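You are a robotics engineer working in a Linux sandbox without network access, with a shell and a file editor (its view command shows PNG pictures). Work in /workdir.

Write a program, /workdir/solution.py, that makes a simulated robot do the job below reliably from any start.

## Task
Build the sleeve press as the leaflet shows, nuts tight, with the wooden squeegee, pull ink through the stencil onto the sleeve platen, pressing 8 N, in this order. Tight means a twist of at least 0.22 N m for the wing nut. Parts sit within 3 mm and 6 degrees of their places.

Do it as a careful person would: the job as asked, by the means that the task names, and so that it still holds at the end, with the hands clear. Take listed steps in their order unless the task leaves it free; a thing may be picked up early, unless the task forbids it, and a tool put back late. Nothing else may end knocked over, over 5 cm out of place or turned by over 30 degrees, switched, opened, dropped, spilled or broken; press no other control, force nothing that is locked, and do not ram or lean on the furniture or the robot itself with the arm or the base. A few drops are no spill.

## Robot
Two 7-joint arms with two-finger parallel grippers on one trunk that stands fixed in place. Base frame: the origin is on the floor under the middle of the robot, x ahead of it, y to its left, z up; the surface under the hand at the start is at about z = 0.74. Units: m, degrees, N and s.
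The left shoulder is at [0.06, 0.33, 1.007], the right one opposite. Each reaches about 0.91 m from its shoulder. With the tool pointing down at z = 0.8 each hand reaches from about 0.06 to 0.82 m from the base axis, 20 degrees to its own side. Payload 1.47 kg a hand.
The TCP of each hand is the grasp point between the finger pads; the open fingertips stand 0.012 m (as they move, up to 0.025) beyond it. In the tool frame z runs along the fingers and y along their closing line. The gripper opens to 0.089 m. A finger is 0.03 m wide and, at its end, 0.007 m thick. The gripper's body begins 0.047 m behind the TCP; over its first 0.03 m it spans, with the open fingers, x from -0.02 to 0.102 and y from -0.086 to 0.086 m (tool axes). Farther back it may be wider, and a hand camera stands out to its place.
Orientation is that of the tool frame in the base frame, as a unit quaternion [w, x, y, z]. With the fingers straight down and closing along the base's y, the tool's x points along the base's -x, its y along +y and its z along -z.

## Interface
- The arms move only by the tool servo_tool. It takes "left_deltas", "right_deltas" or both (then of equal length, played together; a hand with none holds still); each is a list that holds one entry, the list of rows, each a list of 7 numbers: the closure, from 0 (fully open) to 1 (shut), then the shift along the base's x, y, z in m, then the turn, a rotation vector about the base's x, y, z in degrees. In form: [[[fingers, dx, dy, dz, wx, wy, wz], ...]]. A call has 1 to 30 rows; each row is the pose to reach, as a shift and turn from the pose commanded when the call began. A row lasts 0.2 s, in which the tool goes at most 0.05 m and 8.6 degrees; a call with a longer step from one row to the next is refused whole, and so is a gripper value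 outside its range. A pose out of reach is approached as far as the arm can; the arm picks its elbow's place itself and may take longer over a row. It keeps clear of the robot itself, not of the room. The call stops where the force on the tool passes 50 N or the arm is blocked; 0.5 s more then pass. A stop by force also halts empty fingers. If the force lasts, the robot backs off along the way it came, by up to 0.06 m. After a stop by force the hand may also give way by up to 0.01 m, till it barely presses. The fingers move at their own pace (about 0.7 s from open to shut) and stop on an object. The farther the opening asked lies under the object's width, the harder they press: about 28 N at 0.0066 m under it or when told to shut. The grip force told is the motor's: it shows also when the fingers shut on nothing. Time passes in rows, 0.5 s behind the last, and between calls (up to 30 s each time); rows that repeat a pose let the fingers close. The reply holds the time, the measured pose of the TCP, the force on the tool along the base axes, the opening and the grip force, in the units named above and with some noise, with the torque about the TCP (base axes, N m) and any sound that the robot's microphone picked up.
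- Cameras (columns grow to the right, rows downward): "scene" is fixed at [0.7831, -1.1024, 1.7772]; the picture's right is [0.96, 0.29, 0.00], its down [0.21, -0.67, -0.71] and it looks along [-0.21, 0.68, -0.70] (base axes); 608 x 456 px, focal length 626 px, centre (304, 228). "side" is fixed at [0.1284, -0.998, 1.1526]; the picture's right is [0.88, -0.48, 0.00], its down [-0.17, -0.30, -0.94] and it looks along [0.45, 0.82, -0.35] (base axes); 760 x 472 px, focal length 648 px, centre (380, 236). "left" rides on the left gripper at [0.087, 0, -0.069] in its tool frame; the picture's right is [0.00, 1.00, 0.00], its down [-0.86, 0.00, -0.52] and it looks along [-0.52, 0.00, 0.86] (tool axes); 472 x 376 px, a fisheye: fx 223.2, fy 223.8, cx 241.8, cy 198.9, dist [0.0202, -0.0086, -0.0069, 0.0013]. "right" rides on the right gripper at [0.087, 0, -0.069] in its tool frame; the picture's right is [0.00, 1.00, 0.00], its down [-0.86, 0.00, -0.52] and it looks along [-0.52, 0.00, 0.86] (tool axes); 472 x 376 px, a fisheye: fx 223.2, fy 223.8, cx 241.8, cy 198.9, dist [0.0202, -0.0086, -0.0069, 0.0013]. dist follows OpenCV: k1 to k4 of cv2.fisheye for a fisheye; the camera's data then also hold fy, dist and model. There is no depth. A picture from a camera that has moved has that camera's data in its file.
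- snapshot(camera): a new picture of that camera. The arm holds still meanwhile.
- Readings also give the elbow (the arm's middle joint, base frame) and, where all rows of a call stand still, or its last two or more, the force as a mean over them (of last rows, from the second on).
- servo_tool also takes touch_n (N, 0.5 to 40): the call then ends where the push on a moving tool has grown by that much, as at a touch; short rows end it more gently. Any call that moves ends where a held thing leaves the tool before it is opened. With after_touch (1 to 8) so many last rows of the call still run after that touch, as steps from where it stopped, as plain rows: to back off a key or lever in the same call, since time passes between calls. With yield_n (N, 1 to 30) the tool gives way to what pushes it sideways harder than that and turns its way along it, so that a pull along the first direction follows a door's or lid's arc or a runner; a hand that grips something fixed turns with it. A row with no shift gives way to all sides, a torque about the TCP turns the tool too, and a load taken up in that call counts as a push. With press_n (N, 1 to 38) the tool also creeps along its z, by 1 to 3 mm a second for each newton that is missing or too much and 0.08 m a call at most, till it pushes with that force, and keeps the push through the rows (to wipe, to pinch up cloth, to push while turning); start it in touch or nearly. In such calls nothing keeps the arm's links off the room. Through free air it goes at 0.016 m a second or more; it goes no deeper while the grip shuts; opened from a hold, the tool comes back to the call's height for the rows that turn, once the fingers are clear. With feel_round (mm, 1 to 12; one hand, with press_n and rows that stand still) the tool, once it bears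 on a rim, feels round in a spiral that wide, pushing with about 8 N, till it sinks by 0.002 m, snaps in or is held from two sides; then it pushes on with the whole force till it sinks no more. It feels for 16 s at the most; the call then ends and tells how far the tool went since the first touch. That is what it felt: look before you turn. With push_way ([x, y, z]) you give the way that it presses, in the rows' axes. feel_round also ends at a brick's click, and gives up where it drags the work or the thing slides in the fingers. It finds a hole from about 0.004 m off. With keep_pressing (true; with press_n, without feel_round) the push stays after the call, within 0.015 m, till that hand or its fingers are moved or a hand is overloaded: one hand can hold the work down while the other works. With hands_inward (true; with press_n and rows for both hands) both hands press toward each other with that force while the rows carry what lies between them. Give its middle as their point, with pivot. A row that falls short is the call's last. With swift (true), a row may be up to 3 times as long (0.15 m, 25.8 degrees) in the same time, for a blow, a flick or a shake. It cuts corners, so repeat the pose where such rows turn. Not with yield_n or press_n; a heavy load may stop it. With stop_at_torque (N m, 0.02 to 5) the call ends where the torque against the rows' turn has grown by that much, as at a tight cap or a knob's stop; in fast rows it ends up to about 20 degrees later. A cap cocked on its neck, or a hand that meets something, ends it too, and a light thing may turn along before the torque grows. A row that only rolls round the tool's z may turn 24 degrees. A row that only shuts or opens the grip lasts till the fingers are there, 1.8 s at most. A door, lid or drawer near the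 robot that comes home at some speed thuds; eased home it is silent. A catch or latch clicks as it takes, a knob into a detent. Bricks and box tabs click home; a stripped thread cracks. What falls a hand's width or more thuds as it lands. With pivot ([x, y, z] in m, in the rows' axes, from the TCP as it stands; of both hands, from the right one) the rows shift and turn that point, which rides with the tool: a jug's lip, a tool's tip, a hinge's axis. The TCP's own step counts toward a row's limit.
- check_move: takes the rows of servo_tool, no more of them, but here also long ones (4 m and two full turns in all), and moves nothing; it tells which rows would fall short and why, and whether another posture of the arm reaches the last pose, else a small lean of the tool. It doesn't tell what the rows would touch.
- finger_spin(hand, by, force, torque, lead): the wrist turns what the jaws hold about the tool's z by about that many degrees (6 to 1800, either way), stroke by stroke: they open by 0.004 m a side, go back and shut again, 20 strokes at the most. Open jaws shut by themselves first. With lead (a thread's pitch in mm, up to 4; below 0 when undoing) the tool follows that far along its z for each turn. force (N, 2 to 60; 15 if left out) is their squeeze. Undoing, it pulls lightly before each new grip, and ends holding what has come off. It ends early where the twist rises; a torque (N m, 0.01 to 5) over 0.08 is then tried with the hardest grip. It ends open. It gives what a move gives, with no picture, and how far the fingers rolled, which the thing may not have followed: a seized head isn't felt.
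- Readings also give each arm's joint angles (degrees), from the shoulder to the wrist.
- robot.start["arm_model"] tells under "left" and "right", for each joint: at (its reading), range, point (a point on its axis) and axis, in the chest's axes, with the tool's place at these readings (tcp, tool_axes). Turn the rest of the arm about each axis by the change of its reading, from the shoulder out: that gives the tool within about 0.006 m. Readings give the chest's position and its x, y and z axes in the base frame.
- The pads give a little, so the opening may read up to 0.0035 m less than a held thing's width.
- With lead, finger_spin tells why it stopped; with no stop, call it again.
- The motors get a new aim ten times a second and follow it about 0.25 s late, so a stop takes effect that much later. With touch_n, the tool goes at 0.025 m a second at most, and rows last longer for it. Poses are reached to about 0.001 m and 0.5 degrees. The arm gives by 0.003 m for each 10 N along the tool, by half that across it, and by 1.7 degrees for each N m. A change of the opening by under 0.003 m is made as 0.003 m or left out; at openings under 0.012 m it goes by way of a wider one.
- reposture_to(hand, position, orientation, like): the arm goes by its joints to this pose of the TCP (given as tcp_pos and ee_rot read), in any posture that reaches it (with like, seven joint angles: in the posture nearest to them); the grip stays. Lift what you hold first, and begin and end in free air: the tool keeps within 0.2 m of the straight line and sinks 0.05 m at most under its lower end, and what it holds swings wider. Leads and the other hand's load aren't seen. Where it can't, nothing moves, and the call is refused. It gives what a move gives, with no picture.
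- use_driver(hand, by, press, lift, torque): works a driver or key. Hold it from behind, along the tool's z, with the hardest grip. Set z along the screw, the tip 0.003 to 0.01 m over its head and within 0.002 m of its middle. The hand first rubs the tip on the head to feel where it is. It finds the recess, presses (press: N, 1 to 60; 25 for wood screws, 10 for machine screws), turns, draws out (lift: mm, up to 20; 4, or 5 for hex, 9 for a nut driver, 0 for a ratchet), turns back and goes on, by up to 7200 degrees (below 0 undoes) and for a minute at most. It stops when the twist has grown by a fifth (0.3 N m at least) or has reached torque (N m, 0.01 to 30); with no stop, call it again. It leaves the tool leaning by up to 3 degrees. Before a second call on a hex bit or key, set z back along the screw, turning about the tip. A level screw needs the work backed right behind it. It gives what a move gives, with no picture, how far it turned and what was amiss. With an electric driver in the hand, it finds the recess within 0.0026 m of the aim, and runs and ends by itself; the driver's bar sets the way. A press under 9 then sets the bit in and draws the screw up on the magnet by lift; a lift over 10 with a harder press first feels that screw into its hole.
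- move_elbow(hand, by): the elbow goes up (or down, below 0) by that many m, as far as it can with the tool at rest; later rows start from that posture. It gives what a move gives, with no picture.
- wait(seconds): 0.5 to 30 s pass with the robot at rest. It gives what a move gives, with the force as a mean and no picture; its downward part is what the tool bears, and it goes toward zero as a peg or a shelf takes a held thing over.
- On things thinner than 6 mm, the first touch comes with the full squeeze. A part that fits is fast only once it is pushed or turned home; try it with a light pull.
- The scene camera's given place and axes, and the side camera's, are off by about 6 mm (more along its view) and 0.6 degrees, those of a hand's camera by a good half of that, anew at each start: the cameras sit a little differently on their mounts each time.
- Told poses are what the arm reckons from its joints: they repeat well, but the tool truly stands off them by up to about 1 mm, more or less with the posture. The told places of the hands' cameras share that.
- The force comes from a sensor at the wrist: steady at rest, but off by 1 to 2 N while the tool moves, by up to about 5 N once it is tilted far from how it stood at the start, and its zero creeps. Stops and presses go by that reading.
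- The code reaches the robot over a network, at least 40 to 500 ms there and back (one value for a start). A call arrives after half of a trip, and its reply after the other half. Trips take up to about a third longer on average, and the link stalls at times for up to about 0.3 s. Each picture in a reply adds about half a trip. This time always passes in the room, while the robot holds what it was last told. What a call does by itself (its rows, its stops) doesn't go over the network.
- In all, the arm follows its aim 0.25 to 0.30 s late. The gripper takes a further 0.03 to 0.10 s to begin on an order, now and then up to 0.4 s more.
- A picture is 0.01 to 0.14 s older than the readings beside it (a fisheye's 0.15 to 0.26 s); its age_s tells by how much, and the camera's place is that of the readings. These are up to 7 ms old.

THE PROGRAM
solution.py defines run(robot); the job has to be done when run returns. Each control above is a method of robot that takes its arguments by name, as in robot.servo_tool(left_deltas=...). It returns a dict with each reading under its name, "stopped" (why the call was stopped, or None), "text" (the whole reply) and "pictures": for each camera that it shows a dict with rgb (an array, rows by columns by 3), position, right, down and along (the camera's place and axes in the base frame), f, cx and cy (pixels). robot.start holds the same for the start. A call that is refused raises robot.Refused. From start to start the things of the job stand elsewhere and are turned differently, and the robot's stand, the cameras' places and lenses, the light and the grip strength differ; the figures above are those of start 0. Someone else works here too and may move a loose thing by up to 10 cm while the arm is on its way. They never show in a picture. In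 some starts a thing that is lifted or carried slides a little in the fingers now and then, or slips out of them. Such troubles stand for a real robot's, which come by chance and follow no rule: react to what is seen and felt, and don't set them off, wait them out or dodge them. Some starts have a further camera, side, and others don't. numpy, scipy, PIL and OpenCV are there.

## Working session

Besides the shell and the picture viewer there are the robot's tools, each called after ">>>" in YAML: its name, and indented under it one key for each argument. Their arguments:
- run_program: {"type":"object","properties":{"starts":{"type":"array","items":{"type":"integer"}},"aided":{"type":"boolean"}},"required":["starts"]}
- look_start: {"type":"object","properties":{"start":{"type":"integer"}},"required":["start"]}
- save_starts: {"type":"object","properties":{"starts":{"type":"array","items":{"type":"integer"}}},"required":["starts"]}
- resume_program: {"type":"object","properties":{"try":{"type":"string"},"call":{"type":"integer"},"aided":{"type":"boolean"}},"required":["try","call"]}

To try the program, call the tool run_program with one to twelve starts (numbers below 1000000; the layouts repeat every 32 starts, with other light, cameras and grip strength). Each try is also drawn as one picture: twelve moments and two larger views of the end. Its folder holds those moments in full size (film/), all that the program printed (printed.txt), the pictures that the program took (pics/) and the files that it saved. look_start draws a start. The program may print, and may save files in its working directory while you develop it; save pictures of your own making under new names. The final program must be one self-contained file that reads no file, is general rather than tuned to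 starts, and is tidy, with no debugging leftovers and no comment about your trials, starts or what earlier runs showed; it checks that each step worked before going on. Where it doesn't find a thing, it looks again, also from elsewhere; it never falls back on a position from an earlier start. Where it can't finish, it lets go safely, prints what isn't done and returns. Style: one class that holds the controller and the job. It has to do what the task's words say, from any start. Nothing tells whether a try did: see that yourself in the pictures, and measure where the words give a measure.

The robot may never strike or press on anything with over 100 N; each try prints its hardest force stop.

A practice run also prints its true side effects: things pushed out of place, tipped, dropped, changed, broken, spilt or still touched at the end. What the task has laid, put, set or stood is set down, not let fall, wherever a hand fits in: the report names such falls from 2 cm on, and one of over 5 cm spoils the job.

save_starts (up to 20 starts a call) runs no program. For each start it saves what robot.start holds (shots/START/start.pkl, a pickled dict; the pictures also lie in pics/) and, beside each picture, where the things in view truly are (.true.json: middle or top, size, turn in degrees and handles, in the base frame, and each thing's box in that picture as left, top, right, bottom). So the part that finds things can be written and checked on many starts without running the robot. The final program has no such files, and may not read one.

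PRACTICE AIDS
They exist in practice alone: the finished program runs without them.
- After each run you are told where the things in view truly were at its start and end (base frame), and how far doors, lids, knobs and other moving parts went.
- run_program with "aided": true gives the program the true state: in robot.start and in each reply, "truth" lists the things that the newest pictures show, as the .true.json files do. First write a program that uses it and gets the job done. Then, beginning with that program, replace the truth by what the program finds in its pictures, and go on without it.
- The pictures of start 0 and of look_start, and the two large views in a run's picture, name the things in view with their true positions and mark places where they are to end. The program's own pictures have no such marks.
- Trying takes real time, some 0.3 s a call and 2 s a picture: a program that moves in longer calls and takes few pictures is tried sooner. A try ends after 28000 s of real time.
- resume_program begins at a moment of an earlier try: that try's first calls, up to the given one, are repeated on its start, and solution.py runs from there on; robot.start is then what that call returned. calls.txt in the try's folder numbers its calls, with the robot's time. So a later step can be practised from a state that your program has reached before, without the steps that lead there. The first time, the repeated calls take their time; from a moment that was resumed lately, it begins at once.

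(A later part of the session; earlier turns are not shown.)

```bash
cd /workdir/dev && cat p3_vis.py
```

```text
# ---------------------------------------------------------------- pictures

def make_view(picture, mount=np.eye(4)):
    """One picture of a hand camera. `told` is the camera's pose as the robot tells it, `pose` the corrected one."""
    axes = Rotation.from_matrix(np.transpose([picture['right'], picture['down'], picture['along']]))
    told = frame(np.array(picture['position']) * 1000, axes.as_matrix())
    view = SimpleNamespace(told=told, pose=told @ mount, image=np.asarray(picture['rgb'], np.float32),
                           focal=np.array([picture['f'], picture['fy']]), lens=[*picture['dist'][::-1], 1],
                           middle=np.array([picture['cx'], picture['cy']]) - 0.5, chances=None, creases=True)
    view.usable = np.zeros(view.image.shape[:2], np.uint8)
    view.usable[3:-3, 3:-3] = pixel_rays(view)[3:-3, 3:-3, 2] > 0.51
    return view


def project(view, points, pose=None):
    pose = view.pose if pose is None else pose
    ray = (points - pose[:3, 3]) @ pose[:3, :3]
    across = np.hypot(ray[..., 0], ray[..., 1]) + 1e-9
    angle = np.arctan2(across, ray[..., 2]).clip(0, 1.5)
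    return ray[..., :2] * (angle * np.polyval(view.lens, angle ** 2) / across)[..., None] * view.focal + view.middle


def pixel_rays(view):
    """Each pixel's direction in the camera's frame."""
    flat = (np.stack(np.indices(view.image.shape[:2])[::-1], axis=-1) - view.middle) / view.focal
    angles = np.linspace(0, 1.5, 200)
    angle = np.interp(norm(flat, axis=-1), angles * np.polyval(view.lens, angles ** 2), angles)
    return np.dstack([unit(flat) * np.sin(angle)[..., None], np.cos(angle)])


def paint(canvas, pixels, value, margin=0):
    """Fills the convex hull of the pixel positions."""
    outline = cv2.convexHull((pixels * 8).round().astype(np.int32))
    cv2.fillConvexPoly(canvas, outline, value, shift=3)
    if margin:
        cv2.polylines(canvas, [outline], True, value, 2 * margin + 1, shift=3)


def sample(image, pixels):
    """The image's values at any array of pixel positions; 0 outside it."""
    shape = pixels.shape[:-1]
    if not pixels.size:
        return np.zeros(shape + image.shape[2:], image.dtype)
    grid = pixels.reshape(shape[0], -1, 2).astype(np.float32)
    return cv2.remap(image, grid, None, cv2.INTER_LINEAR).reshape(shape + image.shape[2:])


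def match_edges(shape, pose, view, reach, others=()):
    """Pairs the shape's visible edge points with the picture's edges within `reach` pixels of them."""
    eye = view.pose[:3, 3]
    index, outline = visible_edges(shape, apply(inv(pose), eye))
    points = apply(pose, shape.edge[index])
    pixels = project(view, points)
    keep = (sample(view.usable, pixels) > 0) & (outline | view.creases)
    for other, other_pose in others:
        back = inv(other_pose)
        keep &= ~hides(other, apply(back, points + 0.5 * unit(eye - points)), apply(back, eye))
    index, points, pixels = index[keep], points[keep], pixels[keep]
    along = unit(project(view, points + 0.1 * shape.tangent[index] @ pose[:3, :3].T) - pixels)
    across = along[:, ::-1] * [1, -1]
    steps = np.arange(-reach - 1, reach + 1.1, 0.5)
    line = pixels[:, None] + across[:, None] * steps[:, None]
    values = sum(sample(view.image, line + k * along[:, None]) for k in (-1, 0, 1)) / 3
    slope = norm(values[:, 3:] + values[:, 2:-1] - values[:, 1:-2] - values[:, :-3], axis=2) / 2
    steps = (steps[3:] + steps[:-3]) / 2
    peak = (slope[:, 1:-1] >= slope[:, 2:]) & (slope[:, 1:-1] > slope[:, :-2])
    merit = peak * np.sqrt(slope[:, 1:-1]) * np.exp(-0.5 * (steps[1:-1] / reach) ** 2)
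    best, rows = merit.argmax(1) + 1, np.arange(len(index))
    before, at, after = (slope[rows, best + k] for k in (-1, 0, 1))
    offset = steps[best] + 0.25 * (before - after) / np.minimum(before - 2 * at + after, -1e-6)
    weight = np.clip(at / 15, 0, 1) * peak[rows, best - 1]
    return SimpleNamespace(view=view, points=shape.edge[index], across=across, offset=offset, weight=weight,
                           found=pixels + across * offset[:, None], outline=outline[keep])


def misfit(match, pose, camera=None):
    return np.sum((project(match.view, apply(pose, match.points), camera) - match.found) * match.across, axis=1)


def robust_step(errors, values, weights, spread, scale):
    """One Gauss-Newton step on `values` that is little swayed by errors over `scale`; `spread` is their prior."""
    start = errors(values)
    slopes = np.stack([(errors(values + 0.01 * e) - start) / 0.01 for e in np.eye(len(values))], axis=1)
    stiffness = 1 / np.square(spread)
    step = np.zeros(len(values))
    for _ in range(4):
        trust = weights / (1 + ((start + slopes @ step) / scale) ** 2)
        step = -np.linalg.solve(slopes.T @ (slopes * trust[:, None]) + np.diag(stiffness),
                                slopes.T @ (trust * start) + stiffness * values)
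    return values + step


def edge_support(matches):
    """The share of the outline that has a clear edge right on it in the pictures."""
    hits = np.concatenate([(m.weight * np.exp(-0.5 * (m.offset / 0.7) ** 2))[m.outline] for m in matches])
    return hits.sum() / max(len(hits), 20)


def refine(shape, pose, views, spread=(5, 5, 2, 10, 10, 10), reaches=(4, 3, 2, 2, 1.5), others=()):
    """Moves a shape until its edges lie on those of the pictures. Returns its pose and its edge support."""
    centre = apply(pose, shape.centre)

    def moved(v):
        return shifted(turned_about(pose, centre, v[3:]), v[:3])

    values = np.zeros(6)
    for reach in reaches:
        matches = [match_edges(shape, moved(values), view, reach, others) for view in views]
        values = robust_step(lambda v: np.concatenate([misfit(m, moved(v)) for m in matches]), values,
                             np.concatenate([m.weight for m in matches]), spread, reach / 4)
    return moved(values), edge_support(matches)


def calibrate(views, base, mount, height_spread, reaches):
    """Finds how a hand camera really sits on its mount, together with the base's pose, from pictures of the base."""
    def unpack(v):
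        return mount @ frame(v[:3], v[3:6]), shifted(turned_about(base, base[:3, 3], v[9] * UP), v[6:9])

    def errors(v):
        new_mount, new_base = unpack(v)
        return np.concatenate([misfit(m, new_base, m.view.told @ new_mount) for m in matches])

    values = np.zeros(10)
    for reach in reaches:
        matches = [match_edges(BASE, unpack(values)[1], view, reach) for view in views]
        values = robust_step(errors, values, np.concatenate([m.weight for m in matches]),
                             [4, 4, 4, 0.5, 0.5, 0.5, 20, 20, height_spread, 5], reach / 4)
        for view in views:
            view.pose = view.told @ unpack(values)[0]
    return (*unpack(values), edge_support(matches))


def plane_grid(centre, half, pitch):
    """A square grid of points on a level plane; rows run along y and columns along x."""
    steps = np.arange(-half, half + 1) * pitch
    return centre + np.stack([*np.meshgrid(steps, steps), np.zeros((len(steps),) * 2)], axis=-1)


def colour_features(view):
    return np.log(cv2.GaussianBlur(view.image, (0, 0), 0.8) + 8) @ TINTS.T


def find_base(views, level):
    """A rough pose of the press: a dark square on a long, light board that is redder than the table."""
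    pitch, centre = 4, np.array([520., 0, level])
    grid = plane_grid(centre, 200, pitch)
    x, y = (plane_grid(np.zeros(3), 130, pitch)[..., k] for k in (0, 1))
    best = -np.inf, None
    layers = []
    for view in views:
        pixels = project(view, grid)
        seen = sample(view.usable, pixels).astype(np.float32)
        features = sample(colour_features(view), pixels)
        for weights in ([1, 0, -4], [0, 0, 4]):
            value = features @ np.float32(weights)
            around = cv2.GaussianBlur(value * seen, (0, 0), 5) / (cv2.GaussianBlur(seen, (0, 0), 5) + 1e-6)
            layers.append(seen * np.clip(value - around, -0.15, 0.15))
    for yaw in range(-30, 31, 3):
        u, v, _ = np.moveaxis(np.stack([x, y, 0 * x], axis=-1) @ rot([0, 0, yaw]), -1, 0)
        out_of_base = np.maximum(abs(u) - 130, abs(v) - 140)
        out_of_board = np.maximum(abs(u) - 165, abs(v) - 450)
        templates = [np.sign(d) * (abs(d) < 16) for d in (out_of_base, -out_of_board)]
        score = sum(cv2.matchTemplate(sum(layers[k::2]), templates[k].astype(np.float32), cv2.TM_CCORR) * weight
                    for k, weight in enumerate((1, 0.4)))
        _, top, _, (column, row) = cv2.minMaxLoc(score)
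        if top > best[0]:
            best = top, frame(grid[row + 130, column + 130], [0, 0, yaw])
    return best[1]


def backdrop(view, base):
    """What lies behind each pixel: 1 the table, 2 the board, 3 the base, 0 anything else."""
    camera = inv(base) @ view.pose
    rays = pixel_rays(view) @ camera[:3, :3].T
    labels = np.zeros(view.usable.shape, np.uint8)
    for label, level, near, far, wide in ((1, TABLE_LEVEL, TABLE_EDGE + 2, 330, 620), (2, BOARD_LEVEL, -165, 165, 450),
                                          (3, 0, -130, 130, 140)):
        x, y, _ = np.moveaxis(camera[:3, 3] + rays * (level - camera[2, 3]) / np.minimum(rays[..., 2:], -1e-3), -1, 0)
        labels[(x > near) & (x < far) & (abs(y) < wide)] = label
    return labels


def colour_chances(view, base):
    """For each material, how likely each pixel is to show it. Table, board and base serve as the white balance."""
    if view.chances is None:
        features, view.backdrop = colour_features(view), backdrop(view, base)
        ground = (view.backdrop * view.usable)[::4, ::4]
        excess = features[::4, ::4] - np.float32([COLOURS[k][0] for k in ('board', 'table', 'board', 'walnut')])[ground]
        worth = np.float32([0, 0.1, 1, 0.5])[ground]
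        trials = excess[ground > 0][::max(1, np.count_nonzero(ground) // 60)]

        def trust(light):
            return worth * np.exp(-0.5 * np.square((excess - light) / np.float32([0.3, 0.04, 0.03])).sum(2))

        light = usual = max(trials, key=lambda trial: trust(trial).sum(), default=np.zeros(3, np.float32))
        for _ in range(3):
            weight = trust(light)
            usual = (excess * weight[..., None]).sum((0, 1)) / (weight.sum() + 1e-6)
            light = ((cv2.GaussianBlur(excess * weight[..., None], (0, 0), 8) + 0.01 * usual)
                     / (cv2.GaussianBlur(weight, (0, 0), 8) + 0.01)[..., None])
        features -= cv2.resize(light, features.shape[1::-1])
        odds = {name: (1 + np.square((features - mean) / spread).sum(2) / 6) ** -4.5 / spread.prod()
                for name, (mean, spread) in zip(COLOURS, np.float32(list(COLOURS.values())))}
        total = sum(odds.values()) + 0.1
        view.chances = {name: value / total for name, value in odds.items()}
    return view.chances


def find_stand(views, base):
    """The pose of the leaflet's stand in the press frame: the wide oblong behind the board where no table shows."""
    pitch = 4
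    grid = plane_grid(np.array([310., 0, TABLE_LEVEL]), 100, pitch)
    table = np.zeros(grid.shape[:2], np.float32)
    for view in views:
        pixels = project(view, apply(base, grid))
        table = np.maximum(table, sample(colour_chances(view, base)['table'] * view.usable, pixels))
    table = (2 * table - 1) * (grid[..., 0] > 172)
    best = -np.inf, None
    for yaw in range(-18, 19, 2):
        x, y, _ = np.moveaxis(plane_grid(np.zeros(3), 65, pitch) @ rot([0, 0, yaw]), -1, 0)
        outside = np.maximum(-x - STAND_DEPTH / 2, abs(y) - STAND_WIDTH / 2)
        template = np.sign(outside) * (abs(outside) < 20) * (x < 0)
        _, top, _, (column, row) = cv2.minMaxLoc(cv2.matchTemplate(table, np.float32(template), cv2.TM_CCORR))
        if top > best[0]:
            best = top, frame(grid[row + 65, column + 65], [0, 0, yaw])
    return best[1]


def evidence(view, base, colour, others):
    """Per pixel: from 1 where the colour is seen to -1 where it isn't; nearer 0 where other things may deceive."""
    values = 2 * colour_chances(view, base)[colour] - 1
    telling, in_sight = view.usable.copy(), np.ones_like(view.usable)
    alike = {colour}.union(*(group for group in LOOKALIKES if colour in group))
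    if colour in ('metal', 'black'):
        telling[(view.backdrop == 0) & (values > -0.5)] = 0
    if colour == 'redwood':
        rim = np.zeros_like(telling)
        paint(rim, project(view, apply(base, lattice([(-130, 130), (-140, 140), (BOARD_LEVEL, 0)], 30))), 1, 2)
        telling[rim > cv2.erode(np.uint8(view.backdrop == 3), np.ones((7, 7)))] = 0
    for solid, own in zip(BASE.solids + BOARD.solids, BASE.colours + BOARD.colours):
        if own == colour:
            paint(telling, project(view, apply(base, solid)), 0, 1)
    for shape, pose in others:
        paint(telling if shape.colours[0] in alike else in_sight, project(view, apply(pose, shape.edge)), 0, 1)
        for solid, own in zip(shape.solids, shape.colours):
            if own in alike:
                paint(telling, project(view, apply(pose, solid)), 0, 1)
    return np.where(in_sight | (values > 0), values, 0.2 * values) * telling


def colour_view(view, seen):
    """A stand-in for a view that shows only the outlines of a part's colours."""
    image = np.dstack(list(seen.values())) * 20
    usable = cv2.erode(np.uint8(image[..., 0] != 0), np.ones((5, 5)))
    return SimpleNamespace(**{**vars(view), 'image': image, 'usable': usable, 'creases': False})


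def silhouettes(shape, pose, eye, centre, half, pitch):
    """For each of the shape's colours, where it shows when cast from the eye onto a plane_grid."""
    names = list(dict.fromkeys(shape.colours))
    canvas = np.zeros((2 * half + 1,) * 2, np.uint8)
    solids = [apply(pose, solid) - eye for solid in shape.solids]
    for k in np.argsort([-norm(solid.mean(0)) for solid in solids]):
        cast = eye[:2] + solids[k][:, :2] * (centre[2] - eye[2]) / solids[k][:, 2:]
        paint(canvas, (cast - centre[:2]) / pitch + half, names.index(shape.colours[k]) + 1)
    return {name: np.float32(canvas == k + 1) for k, name in enumerate(names)}


def sharpness(view, point):
    """A weight for what a view tells about a place: little from afar, nothing from low down."""
    ray = view.pose[:3, 3] - point
    return (unit(ray)[..., 2] > 0.45) * unit(ray)[..., 2] * (100 / norm(ray, axis=-1)) ** 2


def overlap(shape, pose, views, maps):
    """How well the shape's silhouettes agree with the colours in the pictures, from 0 to 1."""
    centre, pitch = apply(pose, shape.centre), max(0.7, shape.radius / 60)
    half = int(1.6 * shape.radius / pitch) + 8
    shared = joint = whole = 1e-6
    for view, seen in zip(views, maps):
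        pixels, weight = project(view, plane_grid(centre, half, pitch)), sharpness(view, centre)
        masks = silhouettes(shape, pose, view.pose[:3, 3], centre, half, pitch)
        body = sum(masks.values())
        fringe = cv2.dilate(body, np.ones((17, 17))) - body
        for colour, mask in masks.items():
            values = sample(seen[colour], pixels)
            shared += weight * np.sum(mask * values.clip(0))
            joint += weight * np.sum(mask * abs(values) + fringe * values.clip(0) * (colour == shape.colours[0]))
            whole += weight * mask.sum()
    return shared / max(joint, 0.25 * whole)


def resting(shape, foot, tilt, roll, yaw):
    """The pose in which a shape rests on level ground with its middle over `foot`."""
    turn = rot([0, 0, yaw]) @ rot([tilt, 0, 0]) @ rot([0, 0, roll])
    return frame(foot - [*(turn @ shape.centre)[:2], np.min(shape.points @ turn[2])], turn)


def guesses(name, views, maps, foot, reach):
    """Resting poses of a part within `reach` of a point on the ground that best explain the colours seen there."""
    shape, found = SHAPES[name], []
    pitch = max(1., shape.radius / 35)
    half, slack = int(1.5 * shape.radius / pitch) + 3, int(reach / pitch)
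    for tilt, roll, period in RESTS[name]:
        centre = np.append(foot[:2], apply(resting(shape, foot, tilt, roll, 0), shape.solids[0])[:, 2].mean())
        grid = plane_grid(centre, half + slack, pitch)
        patches = [{colour: sample(image, project(view, grid)) for colour, image in seen.items()}
                   for view, seen in zip(views, maps)]
        scored = []
        for yaw in np.arange(0, period or 1, 15 if shape.radius < 40 else 6):
            pose, score = resting(shape, foot, tilt, roll, yaw), 0
            for view, patch in zip(views, patches):
                for colour, mask in silhouettes(shape, pose, view.pose[:3, 3], centre, half, pitch).items():
                    score = score + sharpness(view, centre) * cv2.matchTemplate(patch[colour], mask, cv2.TM_CCORR)
            _, top, _, place = cv2.minMaxLoc(np.float32(score))
            scored.append((top, shifted(pose, [*(np.array(place) - slack) * pitch, 0])))
        peaks = [entry for k, entry in enumerate(scored)
                 if entry[0] >= max(scored[k - 1][0], scored[(k + 1) % len(scored)][0])]
        found += sorted(peaks, key=lambda entry: -entry[0])[:2]
    return found


def levels_at(place, name, ground):
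    """The heights in the press frame of the surfaces that a part at this place may rest on."""
    if name == 'washer' and min(norm(place[:2] - post) for post in POSTS) < 15:
        return [-9]
    levels, counts = np.unique(height_under(ground.tops, plane_grid(place, 3, 5)), return_counts=True)
    return [*levels[counts > 5]] + [-10] * (name == 'screen')


def at_edge(name, pose):
    """Whether a part at a pose in the press frame lies at an edge of the board or the base."""
    return bool(np.ptp(ground_level(apply(pose, SHAPES[name].points)[:, None] + box((-4, 4), (-4, 4), [0]))))


def freedoms(name, pose, ground):
    """How far a fit may move a resting part, each with a doubt: it can tilt only where something may prop it up."""
    give = {'nut': 2, 'washer': 0.5}.get(name, 0.05)
    uneven = np.ptp(height_under(ground.narrow, apply(ground.back @ pose, SHAPES[name].edge))) > 1
    doubts = [0.05] if at_edge(name, ground.back @ pose) else [0.15] if uneven else []
    return [((5, 5, 0.5, give, give, 10), 0)] + [((5, 5, 4, 10, 10, 10), doubt) for doubt in doubts]


def settled(name, pose, ground):
    """A fitted pose, moved up or down onto what lies under it if that is close."""
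    points = apply(ground.back @ pose, SHAPES[name].edge)
    levels = [*levels_at(points.mean(0), name, ground), ground_level(points)]
    gap = min((np.min(points[:, 2] - level) for level in levels), key=abs)
    return shifted(pose, -UP * gap * (abs(gap) < 3.5))


def hot_spots(name, views, maps, ground, near, reach):
    """Places in the press frame where patches of a part's colour and size show, the clearest first."""
    shape, pitch = SHAPES[name], 3
    blur = {'rail': 4, 'riser': 5, 'platen': 7, 'screen': 25}.get(name, 2)
    grid = plane_grid(UP * shape.centre[2], 190, pitch)[:, 115:-95]
    grid[..., 2] += height_under(cv2.morphologyEx(ground.tops, cv2.MORPH_OPEN, disc(14)), grid)
    x, y, points = grid[..., 0], grid[..., 1], apply(ground.base, grid)
    colours = shape.colours[:2 if name == 'squeegee' else 1]
    values = [np.max([sample(seen[colour], project(view, points)) for colour in colours], axis=0)
              for view, seen in zip(views, maps)]
    weights = [sharpness(view, points) for view in views]
    heat = (sum(w * v.clip(0) for w, v in zip(weights, values))
            / (sum(w * abs(v) for w, v in zip(weights, values)) + 0.02))
    heat *= (x > TABLE_EDGE - 5) & ((x < 180) | (abs(y) > 340) | (name == 'rail'))
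    heat = cv2.GaussianBlur(np.float32(heat), (0, 0), blur)
    heat -= cv2.GaussianBlur(heat, (0, 0), 3 * blur) * (name != 'screen')
    if near is not None:
        heat *= norm(points[..., :2] - near[:2], axis=-1) < reach
    least = max(0.03, 0.25 * heat.max())
    while heat.max() > least:
        column, row = cv2.minMaxLoc(heat)[3]
        cv2.circle(heat, (column, row), int((5 + 1.4 * shape.radius) / pitch), 0, -1)
        yield grid[row, column]


def locate(name, views, ground, near=None, reach=0, expected=()):
    """Looks for a part, everywhere or within `reach` of a place, and at poses where it may be expected.

    Returns what might be it, the likeliest first.
    """
    def clearest(point):
        worth = [sharpness(view, point) * sample(view.usable, project(view, point[None]))[0] for view in views]
        rank = [k for k in np.argsort(worth)[::-1][:4] if worth[k] > 0]
        return [views[k] for k in rank], [maps[k] for k in rank]

    def fitted(start, spread, doubt, chosen, seen):
        pose, support = refine(shape, start, chosen, spread, (3, 2, 2, 1.5), [(BASE, base), *ground.things])
        agreement, pose = overlap(shape, pose, chosen, seen), settled(name, pose, ground)
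        return SimpleNamespace(pose=pose, centre=apply(pose, shape.centre), agreement=agreement, support=support,
                               merit=agreement + support - doubt)

    shape, base = SHAPES[name], ground.base
    maps = [{colour: evidence(view, base, colour, ground.things) for colour in dict.fromkeys(shape.colours)}
            for view in views]
    found = [fitted(pose, (2, 2, 3, 3, 3, 10), 0, views, maps) for pose in expected]
    for place in islice(hot_spots(name, views, maps, ground, near, reach), 2 if shape.radius > 35 else 6):
        chosen, seen = clearest(apply(base, place))
        outlines = [colour_view(*pair) for pair in zip(chosen, seen)]
        options = [guess for level in levels_at(place, name, ground) if chosen
                   for guess in guesses(name, chosen, seen, apply(base, [*place[:2], level]), 8 + 0.8 * shape.radius)]
        options.sort(key=lambda guess: -guess[0])
        for guess in [pose for score, pose in options[:9] if score >= options[0][0] - 0.4 * abs(options[0][0])]:
            for spread, doubt in freedoms(name, guess, ground):
                start, _ = refine(shape, guess, outlines, spread, (12, 10, 7, 5) if shape.radius > 35 else (6, 4))
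                found.append(fitted(start, spread, doubt, chosen, seen))
    distinct = []
    for fit in sorted(found, key=lambda fit: -fit.merit):
        if all(norm(fit.centre - other.centre) > 0.9 * shape.radius for other in distinct):
            distinct.append(fit)
    return distinct


def stencil_patch(view, screen):
    """The colours in and round the stencil's opening, one row for each square millimetre."""
    grid = plane_grid(np.zeros(3), 23, 1)[7:-7]
    return cv2.GaussianBlur(sample(view.image, project(view, apply(screen, grid))), (0, 0), 1.5).reshape(-1, 3) + 8


def inked_share(before, after):
    """How much of the opening, through which the black platen showed before, has turned red."""
    opening = before[:, 0] <= np.percentile(before[:, 0], 20)
    return np.mean((after[:, 0] / after[:, 1] > 1.25 * before[:, 0] / before[:, 1])[opening])
```

```bash
cd /workdir/dev && cat p4_plan.py
```

```text
# ---------------------------------------------------------------- planning

SAFE_LEVEL, LOW_LEVEL, FULL_STRETCH, NUDGE = 72, 25, 644, 26
ROUND = range(0, 180, 15)

# How to hold an upright part: (turns of the closing line about the part's z, width, middle of the grip, how far the
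# fingertips go below that middle).
UPRIGHT_HOLDS = {
    'spacer': [(ROUND, 20, (0, 0, 9), 6)],
    'rail': [([0], 38, (x, 0, 7), 5) for x in range(-80, 81, 20)],
    'washer': [(ROUND, 24, (0, 0, 2.2), 5.7)],
    'nut': [([0], 3, (0, 0, 16), 4.5)],
    'fork': [([0], 16, (0, 0, 11), 8), ([90], 58, (0, 0, 11), 8)],
    'riser': [([0], 36, (x, 0, 9), 7) for x in range(-30, 31, 15)],
    'platen': [([0], 56, (x, 0, 7), 5) for x in range(-45, 46, 15)],
    'pad': [(ROUND, 30, (0, 0, 19), 11)],
    'screen': [([0], 18, (0, y, 10), 7) for y in (-66, 66)],
    'squeegee': [([0], 22, (0, 0, 50), 18)],
}
# How to hold a lying part: (the part's axis along which the fingers close, or None for across a round part, width,
# the middle of the grip on the part's z, how far the fingertips go below that middle, how far above it they may end).
LYING_HOLDS = {
    'spacer': [(None, 20, 9, 8, -1.2), (2, 18, 9, 8, 5)],
    'nut': [(0, 38, 13.5, 14, -0.6), (2, 10, 5, 0, 4.5)],
    'fork': [(0, 58, 11, 6, 3), (1, 16, 11, 8, 0), (2, 23, 11.5, 6, 3)],
    'pad': [(None, 30, 17, 11, -1.2), (2, 43, 21.5, 10, -4)],
    'squeegee': [(0, 60, 55, 9, 3), (1, 22, 50, 15, 0)],
}


def tilt_of(pose):
    return angle_between(pose[:3, 2], UP)


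def coincide(shape, pose, other):
    """Whether a part that is seen at one pose may well be at the other."""
    offsets = apply(pose, shape.points) - apply(other, shape.points)
    return norm(offsets.mean(0)[:2]) < 3.5 and abs(offsets[:, 2]).max() < 6


def sunk(heights, pose, points):
    """How far the points, at a pose in the press frame, would have to rise to clear a height map."""
    points = apply(pose, points)
    return np.max(height_under(heights, points) - points[:, 2])


def hand_sunk(ground, tool, width):
    """How far a hand that grips a width would have to rise: for its fingers, for its body, and to have ample room."""
    fingers, rest = gripper_points(width, opening_for(width))
    tool = ground.back @ tool
    return sunk(ground.narrow, tool, fingers), sunk(ground.wide, tool, rest) + 3, sunk(ground.wide, tool, fingers)


def skyline(ground, least):
    """How high a load is carried over each place: well clear of all that stands near, but no higher."""
    heights = np.clip(cv2.dilate(ground.tops, np.ones((71, 71))) + 20, least, SAFE_LEVEL)
    paint(heights, (BASE.solids[0][:, :2] - MAP_CORNER) / MAP_CELL, SAFE_LEVEL)
    return heights


def opening_for(width):
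    return max(width + 9, 14)


def holds(name, pose, base):
    """The ways to hold a part. Each has a frame in the middle of the grip, with y along the closing line."""
    if tilt_of(pose) < 35:
        for turns, width, middle, depth in UPRIGHT_HOLDS[name]:
            for turn in turns:
                yield SimpleNamespace(frame=pose @ frame(middle, turn * UP), width=width, depth=depth, slack=-1.2,
                                      contacts=[apply(pose, middle)], cost=(middle[0] / 27) ** 2)
        return
    for axis, width, middle, depth, slack in LYING_HOLDS.get(name, []):
        line = unit(np.cross(UP, pose[:3, 2])) if axis is None else pose[:3, axis]
        point = apply(pose, UP * middle)
        by_wing_tips = name == 'nut' and axis == 0
        y = unit(line * [1, 1, not by_wing_tips])
        x = unit(np.cross(y, UP))
        if abs(line[2]) < 0.55:
            yield SimpleNamespace(frame=frame(point, np.transpose([x, y, np.cross(x, y)])), width=width, depth=depth,
                                  slack=slack, contacts=point + np.outer([1, -1], line) * width / 2,
                                  cost=4 * abs(y[2]) + 14 * (by_wing_tips and at_edge(name, inv(base) @ pose)))


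def jutting(name, pose, tool, width):
    """How far the fingers would have to rise to clear what juts out of a part beyond the width that they grip."""
    x, y, z = apply(inv(tool) @ pose, SHAPES[name].edge).T
    return np.max(fingertip(width) - z[(abs(x) < 17) & (abs(y) > width / 2 + 2)], initial=-np.inf)


def lead_in(shape, pose, tool):
    """The tool pose just over a part from which the fingers slide down its sides, which may lean."""
    height = apply(pose, shape.points)[:, 2].max() - tool[2, 3] + fingertip(20) + 3
    return shifted(tool, (UP - tool[:3, 1] * tool[2, 1]) * height)


def grasps(name, pose, ground):
    """Tool poses that hold a part well and touch nothing else."""
    upright = tilt_of(pose) < 35
    leans = (0, 7, 14, 21, 28, -7, -14, -21) if upright else (0, -7, -14, -20, -26, 10, 20)
    shifts = (0, -8, 8) if upright else range(-12, 13, 2)
    for hold, azimuth, lean, shift in product(holds(name, pose, ground.base), (0, 180), leans, shifts):
        turn = tool_turn(azimuth, lean)
        past = max((hold.depth - 15.5 * abs(turn[2, 0]) + shift * turn[2, 0]) / -turn[2, 2], 4.5 if name == 'washer' else 3)
        tool = hold.frame @ frame(turn @ [shift, 0, past - fingertip(hold.width)], turn)
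        fingers, body, ample = hand_sunk(ground, tool, hold.width)
        rise = max(0, fingers + 0.6, body, 0 if upright else jutting(name, pose, tool, hold.width) + 0.8)
        tool = shifted(tool, UP * rise)
        x, _, z = apply(inv(tool), hold.contacts).T
        aside, below = 15.5 - abs(x).max(), fingertip(hold.width) - z.max()
        if aside > 2.5 and below > -hold.slack:
            cost = hold.cost + 0.8 * max(0, 4 - min(aside, below)) + 1.5 * (ample > max(rise, fingers + 0.5))
            yield SimpleNamespace(tool=tool, width=hold.width, lean=lean, in_part=inv(pose) @ tool,
                                  grounded=fingers - rise > -1.2,
                                  cost=cost + (0.08 * abs(lean) + 0.1 * abs(shift) + 0.3 * rise) * upright)


def pushes(points, way, ground):
    """Tool poses from which the shut fingers push a part along a way, each with a cost."""
    centre, fingers = points.mean(0), gripper_points(0, 0)[0]
    along, across = (points - centre) @ way, (points - centre) @ np.cross(UP, way)
    for turn in (0, 180):
        start = frame(centre + way * (along[abs(across) < 16].min() - 19), tool_turn(bearing(way) + turn))
        rise = max(sunk(ground.narrow, ground.back @ shifted(start, way * k), fingers) for k in (0, NUDGE / 2, NUDGE))
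        caught = points[abs(across) < 6, 2].max() - start[2, 3] - rise + fingertip(0)
        if caught > 3.5:
            yield shifted(start, UP * (rise + 1)), 1 / caught


def drags(points, way):
    """Tool poses from which the shut fingers drag a part along a way by its top, each with a cost."""
    top = points[points[:, 2] > points[:, 2].max() - 1.5].mean(0) + UP * fingertip(0)
    for (turn, ahead), flip in product(((0, 0), (0, 10), (90, 0), (90, 4)), (0, 180)):
        yield frame(top + way * ahead, tool_turn(bearing(way) + turn + flip)), 0.3 + ahead / 40


def nudges(name, pose, ground):
    """Strokes of the shut fingers that get a part out of a tight place, or tip it over if it can't be held."""
    points, to_tip = apply(pose, SHAPES[name].edge), tilt_of(pose) > 35 and name not in LYING_HOLDS
    for azimuth in range(0, 360, 15):
        way = rot(UP * azimuth) @ ground.base[:3, 0]
        after = apply(ground.back, points + (NUDGE - 4) * way)
        if after[:, 0].min() < TABLE_EDGE or sunk(ground.exact, np.eye(4), after) > 1.5:
            continue
        freed = -abs(way @ pose[:3, 0]) if to_tip else any(grasps(name, shifted(pose, (NUDGE - 4) * way), ground))
        crowd = np.mean(height_under(ground.wide, after) > after[:, 2].min() + 3)
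        for on_top, starts in ((True, drags(points, way)), (False, [] if to_tip else pushes(points, way, ground))):
            for start, cost in starts:
                if max(max(hand_sunk(ground, shifted(start, way * k), 0)[:2]) for k in (0, NUDGE / 2, NUDGE)) < -0.9:
                    yield SimpleNamespace(start=start, way=way * NUDGE, on_top=on_top, cost=cost + crowd - freed)


def wrist_distance(shoulder, tool):
    x, y, z = (shoulder - tool[:3, 3]) @ tool[:3, :3]
    return np.hypot(np.hypot(x, y) - WRIST_OFFSET, z + WRIST_HEIGHT)


def unstretched(shoulder, tool):
    """The tool pose, drawn in if it would stretch the arm so far that the elbow may lock."""
    excess = max(0, wrist_distance(shoulder, tool) - FULL_STRETCH)
    return shifted(tool, unit((shoulder - tool[:3, 3]) * [1, 1, 0]) * excess)


def winding(shoulder, tool):
    """Roughly how far the wrist is rolled from the middle of its range."""
    return wrap(twist_of(tool[:3, :3]) - bearing(tool[:3, 3] - shoulder))


def parked(shoulder):
    """The tool pose at which an arm keeps out of the other's way."""
    side = np.sign(shoulder[1])
    return frame(shoulder + [270, side * 140, 75], tool_turn(side * 45))


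def strain(shoulder, tool, base):
    """A cost for how near a tool pose, and the way down to it, come to the arm's limits and to the other arm."""
    above = shifted(tool, UP * max(0, base[2, 3] + SAFE_LEVEL + 28 - tool[2, 3]))
    low, high = wrist_distance(shoulder, tool), wrist_distance(shoulder, above)
    other_arm = np.linspace(shoulder, parked(shoulder)[:3, 3], 4) * [1, -1, 1]
    room = norm((other_arm[:, None] - apply(tool, [0 * UP, -WRIST_HEIGHT * UP]))[..., :2], axis=2).min()
    if max(low, high) > FULL_STRETCH - 2 or low < 95 or room < 270:
        return np.inf
    return (max(0, high - 620) / 8 + max(0, 160 - low) / 15 + max(0, abs(winding(shoulder, tool)) - 100) / 30
            + max(0, 340 - room) / 35)


def within_reach(shoulder, place, farthest=680):
    """The nearest place at the same height that the hand reaches pointing straight down."""
    out = (place - shoulder) * [1, 1, 0]
    return place + unit(out) * (np.clip(norm(out), 235, farthest) - norm(out))


def route(shoulder, start, roll, end):
    """Poses from start to end that keep away from the shoulder and turn the way that the wrist's range allows."""
    places = start[:3, 3], end[:3, 3]
    first = roll + wrap(winding(shoulder, start) - roll)
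    turn = winding(shoulder, end) - first
    whole = abs(turn + wrap(bearing(places[1] - shoulder) - bearing(places[0] - shoulder)))
    count = int(max(norm(places[1] - places[0]) / 42, (whole + angle_between(start[:3, 2], end[:3, 2])) / 7.8)) + 1
    nearest = min(260, *(norm((place - shoulder)[:2]) for place in places))
    poses = []
    for share in np.arange(1, count + 1) / count:
        place = places[0] + share * (places[1] - places[0])
        out = (place - shoulder) * [1, 1, 0]
        axis = start[:3, 2] + share * (end[:3, 2] - start[:3, 2])
        poses.append(frame(place + unit(out) * max(0, nearest - norm(out)),
                           swing(-UP, axis) @ tool_turn(bearing(out) + first + share * turn)))
    return poses


def spaced(poses, shift, turn):
    """The poses after the first, with more filled in so that no step is longer than the given shift and turn."""
    filled = []
    for a, b in zip(poses, poses[1:]):
        move, spin = b[:3, 3] - a[:3, 3], rotvec(b[:3, :3] @ a[:3, :3].T)
        count = int(max(norm(move) / shift, norm(spin) / turn)) + 1
        filled += [frame(a[:3, 3] + move * k / count, rot(spin * k / count) @ a[:3, :3]) for k in range(1, count + 1)]
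    return filled


def fittings(shoulder, name, options, goals, ground):
    """Plans that take a part straight to one of the goal poses."""
    for grasp in options:
        places = [(strain(shoulder, goal @ grasp.in_part, ground.base), k) for k, goal in enumerate(goals)]
        for cost, k in sorted(places)[:2]:
            place = goals[k] @ grasp.in_part
            if cost < np.inf and max(hand_sunk(ground, place, grasp.width)[:2]) < (6.5 if name == 'washer' else 0):
                yield SimpleNamespace(grasp=grasp, goal=goals[k], place=place, cost=grasp.cost + cost)


def free_spots(name, ground):
    """Places on the base or the board with level, free ground round them."""
    radius = SHAPES[name].radius
    around = disc(radius + 17 if radius < 50 else 22)
    level = cv2.dilate(ground.exact, around) - cv2.erode(ground.exact, around) < 0.5
    spots = box(range(-140, 141, 20), range(-420, 421, 20), [0])
    spots[:, 2] = ground_level(spots)
    return apply(ground.base, spots[height_under(level, spots)
                                    & (abs(height_under(ground.exact, spots) - spots[:, 2]) < 0.5)])


def set_down_turns(name, grasp):
    """The leans with which a held part can be set down, each with a cost that favours leaving it upright."""
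    for lean in (grasp.lean, 46, 52, 58, 64, 69):
        turn = tool_turn(0, lean)
        pose = frame(turn=turn) @ inv(grasp.in_part)
        tilt = min(tilt_of(pose), 180 - tilt_of(pose)) if name == 'spacer' else tilt_of(pose)
        lowest_finger = turn[2, 2] * fingertip(grasp.width) - 15.5 * abs(turn[2, 0])
        drop = np.min(apply(pose, SHAPES[name].points)[:, 2]) - lowest_finger
        if tilt < (3 if name == 'squeegee' else 27):
            cost = 0.002 * tilt ** 2
        else:
            cost = 9 + 0.03 * tilt + 6 * (tilt > 145) + min(2, *(0.01 * (tilt - rest[0]) ** 2 for rest in RESTS[name]))
        if drop < 14 or lean == grasp.lean:
            yield lean, cost + 0.03 * abs(lean) + 0.15 * max(0, drop)


def set_downs(shoulder, name, grasp, lean, spots, ground):
    """Tool poses that put a held part down on one of the spots."""
    shape = SHAPES[name]
    held = apply(inv(grasp.in_part), shape.edge)
    middle = apply(inv(grasp.in_part), shape.centre)
    for spot in spots:
        inward = np.array([90, 65, 115, -90, -65, -115] if lean > 40 else [0, 45, -45, 90, -90])
        azimuths = bearing(spot - shoulder) - np.sign(shoulder[1]) * inward
        if shape.radius > 50:
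            azimuths = bearing(ground.base[:3, 0]) + np.array([90, -90, 0])
        for azimuth in azimuths:
            turn = tool_turn(azimuth, lean)
            lowest = min(np.min(held @ turn[2]), np.min(gripper_points(grasp.width, grasp.width)[0] @ turn[2]))
            tool = frame(spot - [*(turn @ middle)[:2], lowest], turn)
            if strain(shoulder, tool, ground.base) < 2.5:
                _, body, ample = hand_sunk(ground, tool, grasp.width)
                if max(body, ample, sunk(ground.wide, ground.back @ tool, held)) < 1.5:
                    yield tool
                    break


def stagings(shoulder, name, options, spots, ground):
    """Plans that set a part down on one of the spots, upright if they can; the best first."""
    ways = sorted(((grasp.cost + cost, k, lean) for k, grasp in enumerate(options)
                   for lean, cost in set_down_turns(name, grasp)))
    tried = {}
    for cost, k, lean in ways:
        kind = lean, options[k].lean, options[k].width
        tried[kind] = tried.get(kind, 0) + 1
        if tried[kind] <= 2:
            for place in islice(set_downs(shoulder, name, options[k], lean, spots, ground), 0, 7, 6):
                yield SimpleNamespace(grasp=options[k], goal=None, place=place, cost=cost)
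```

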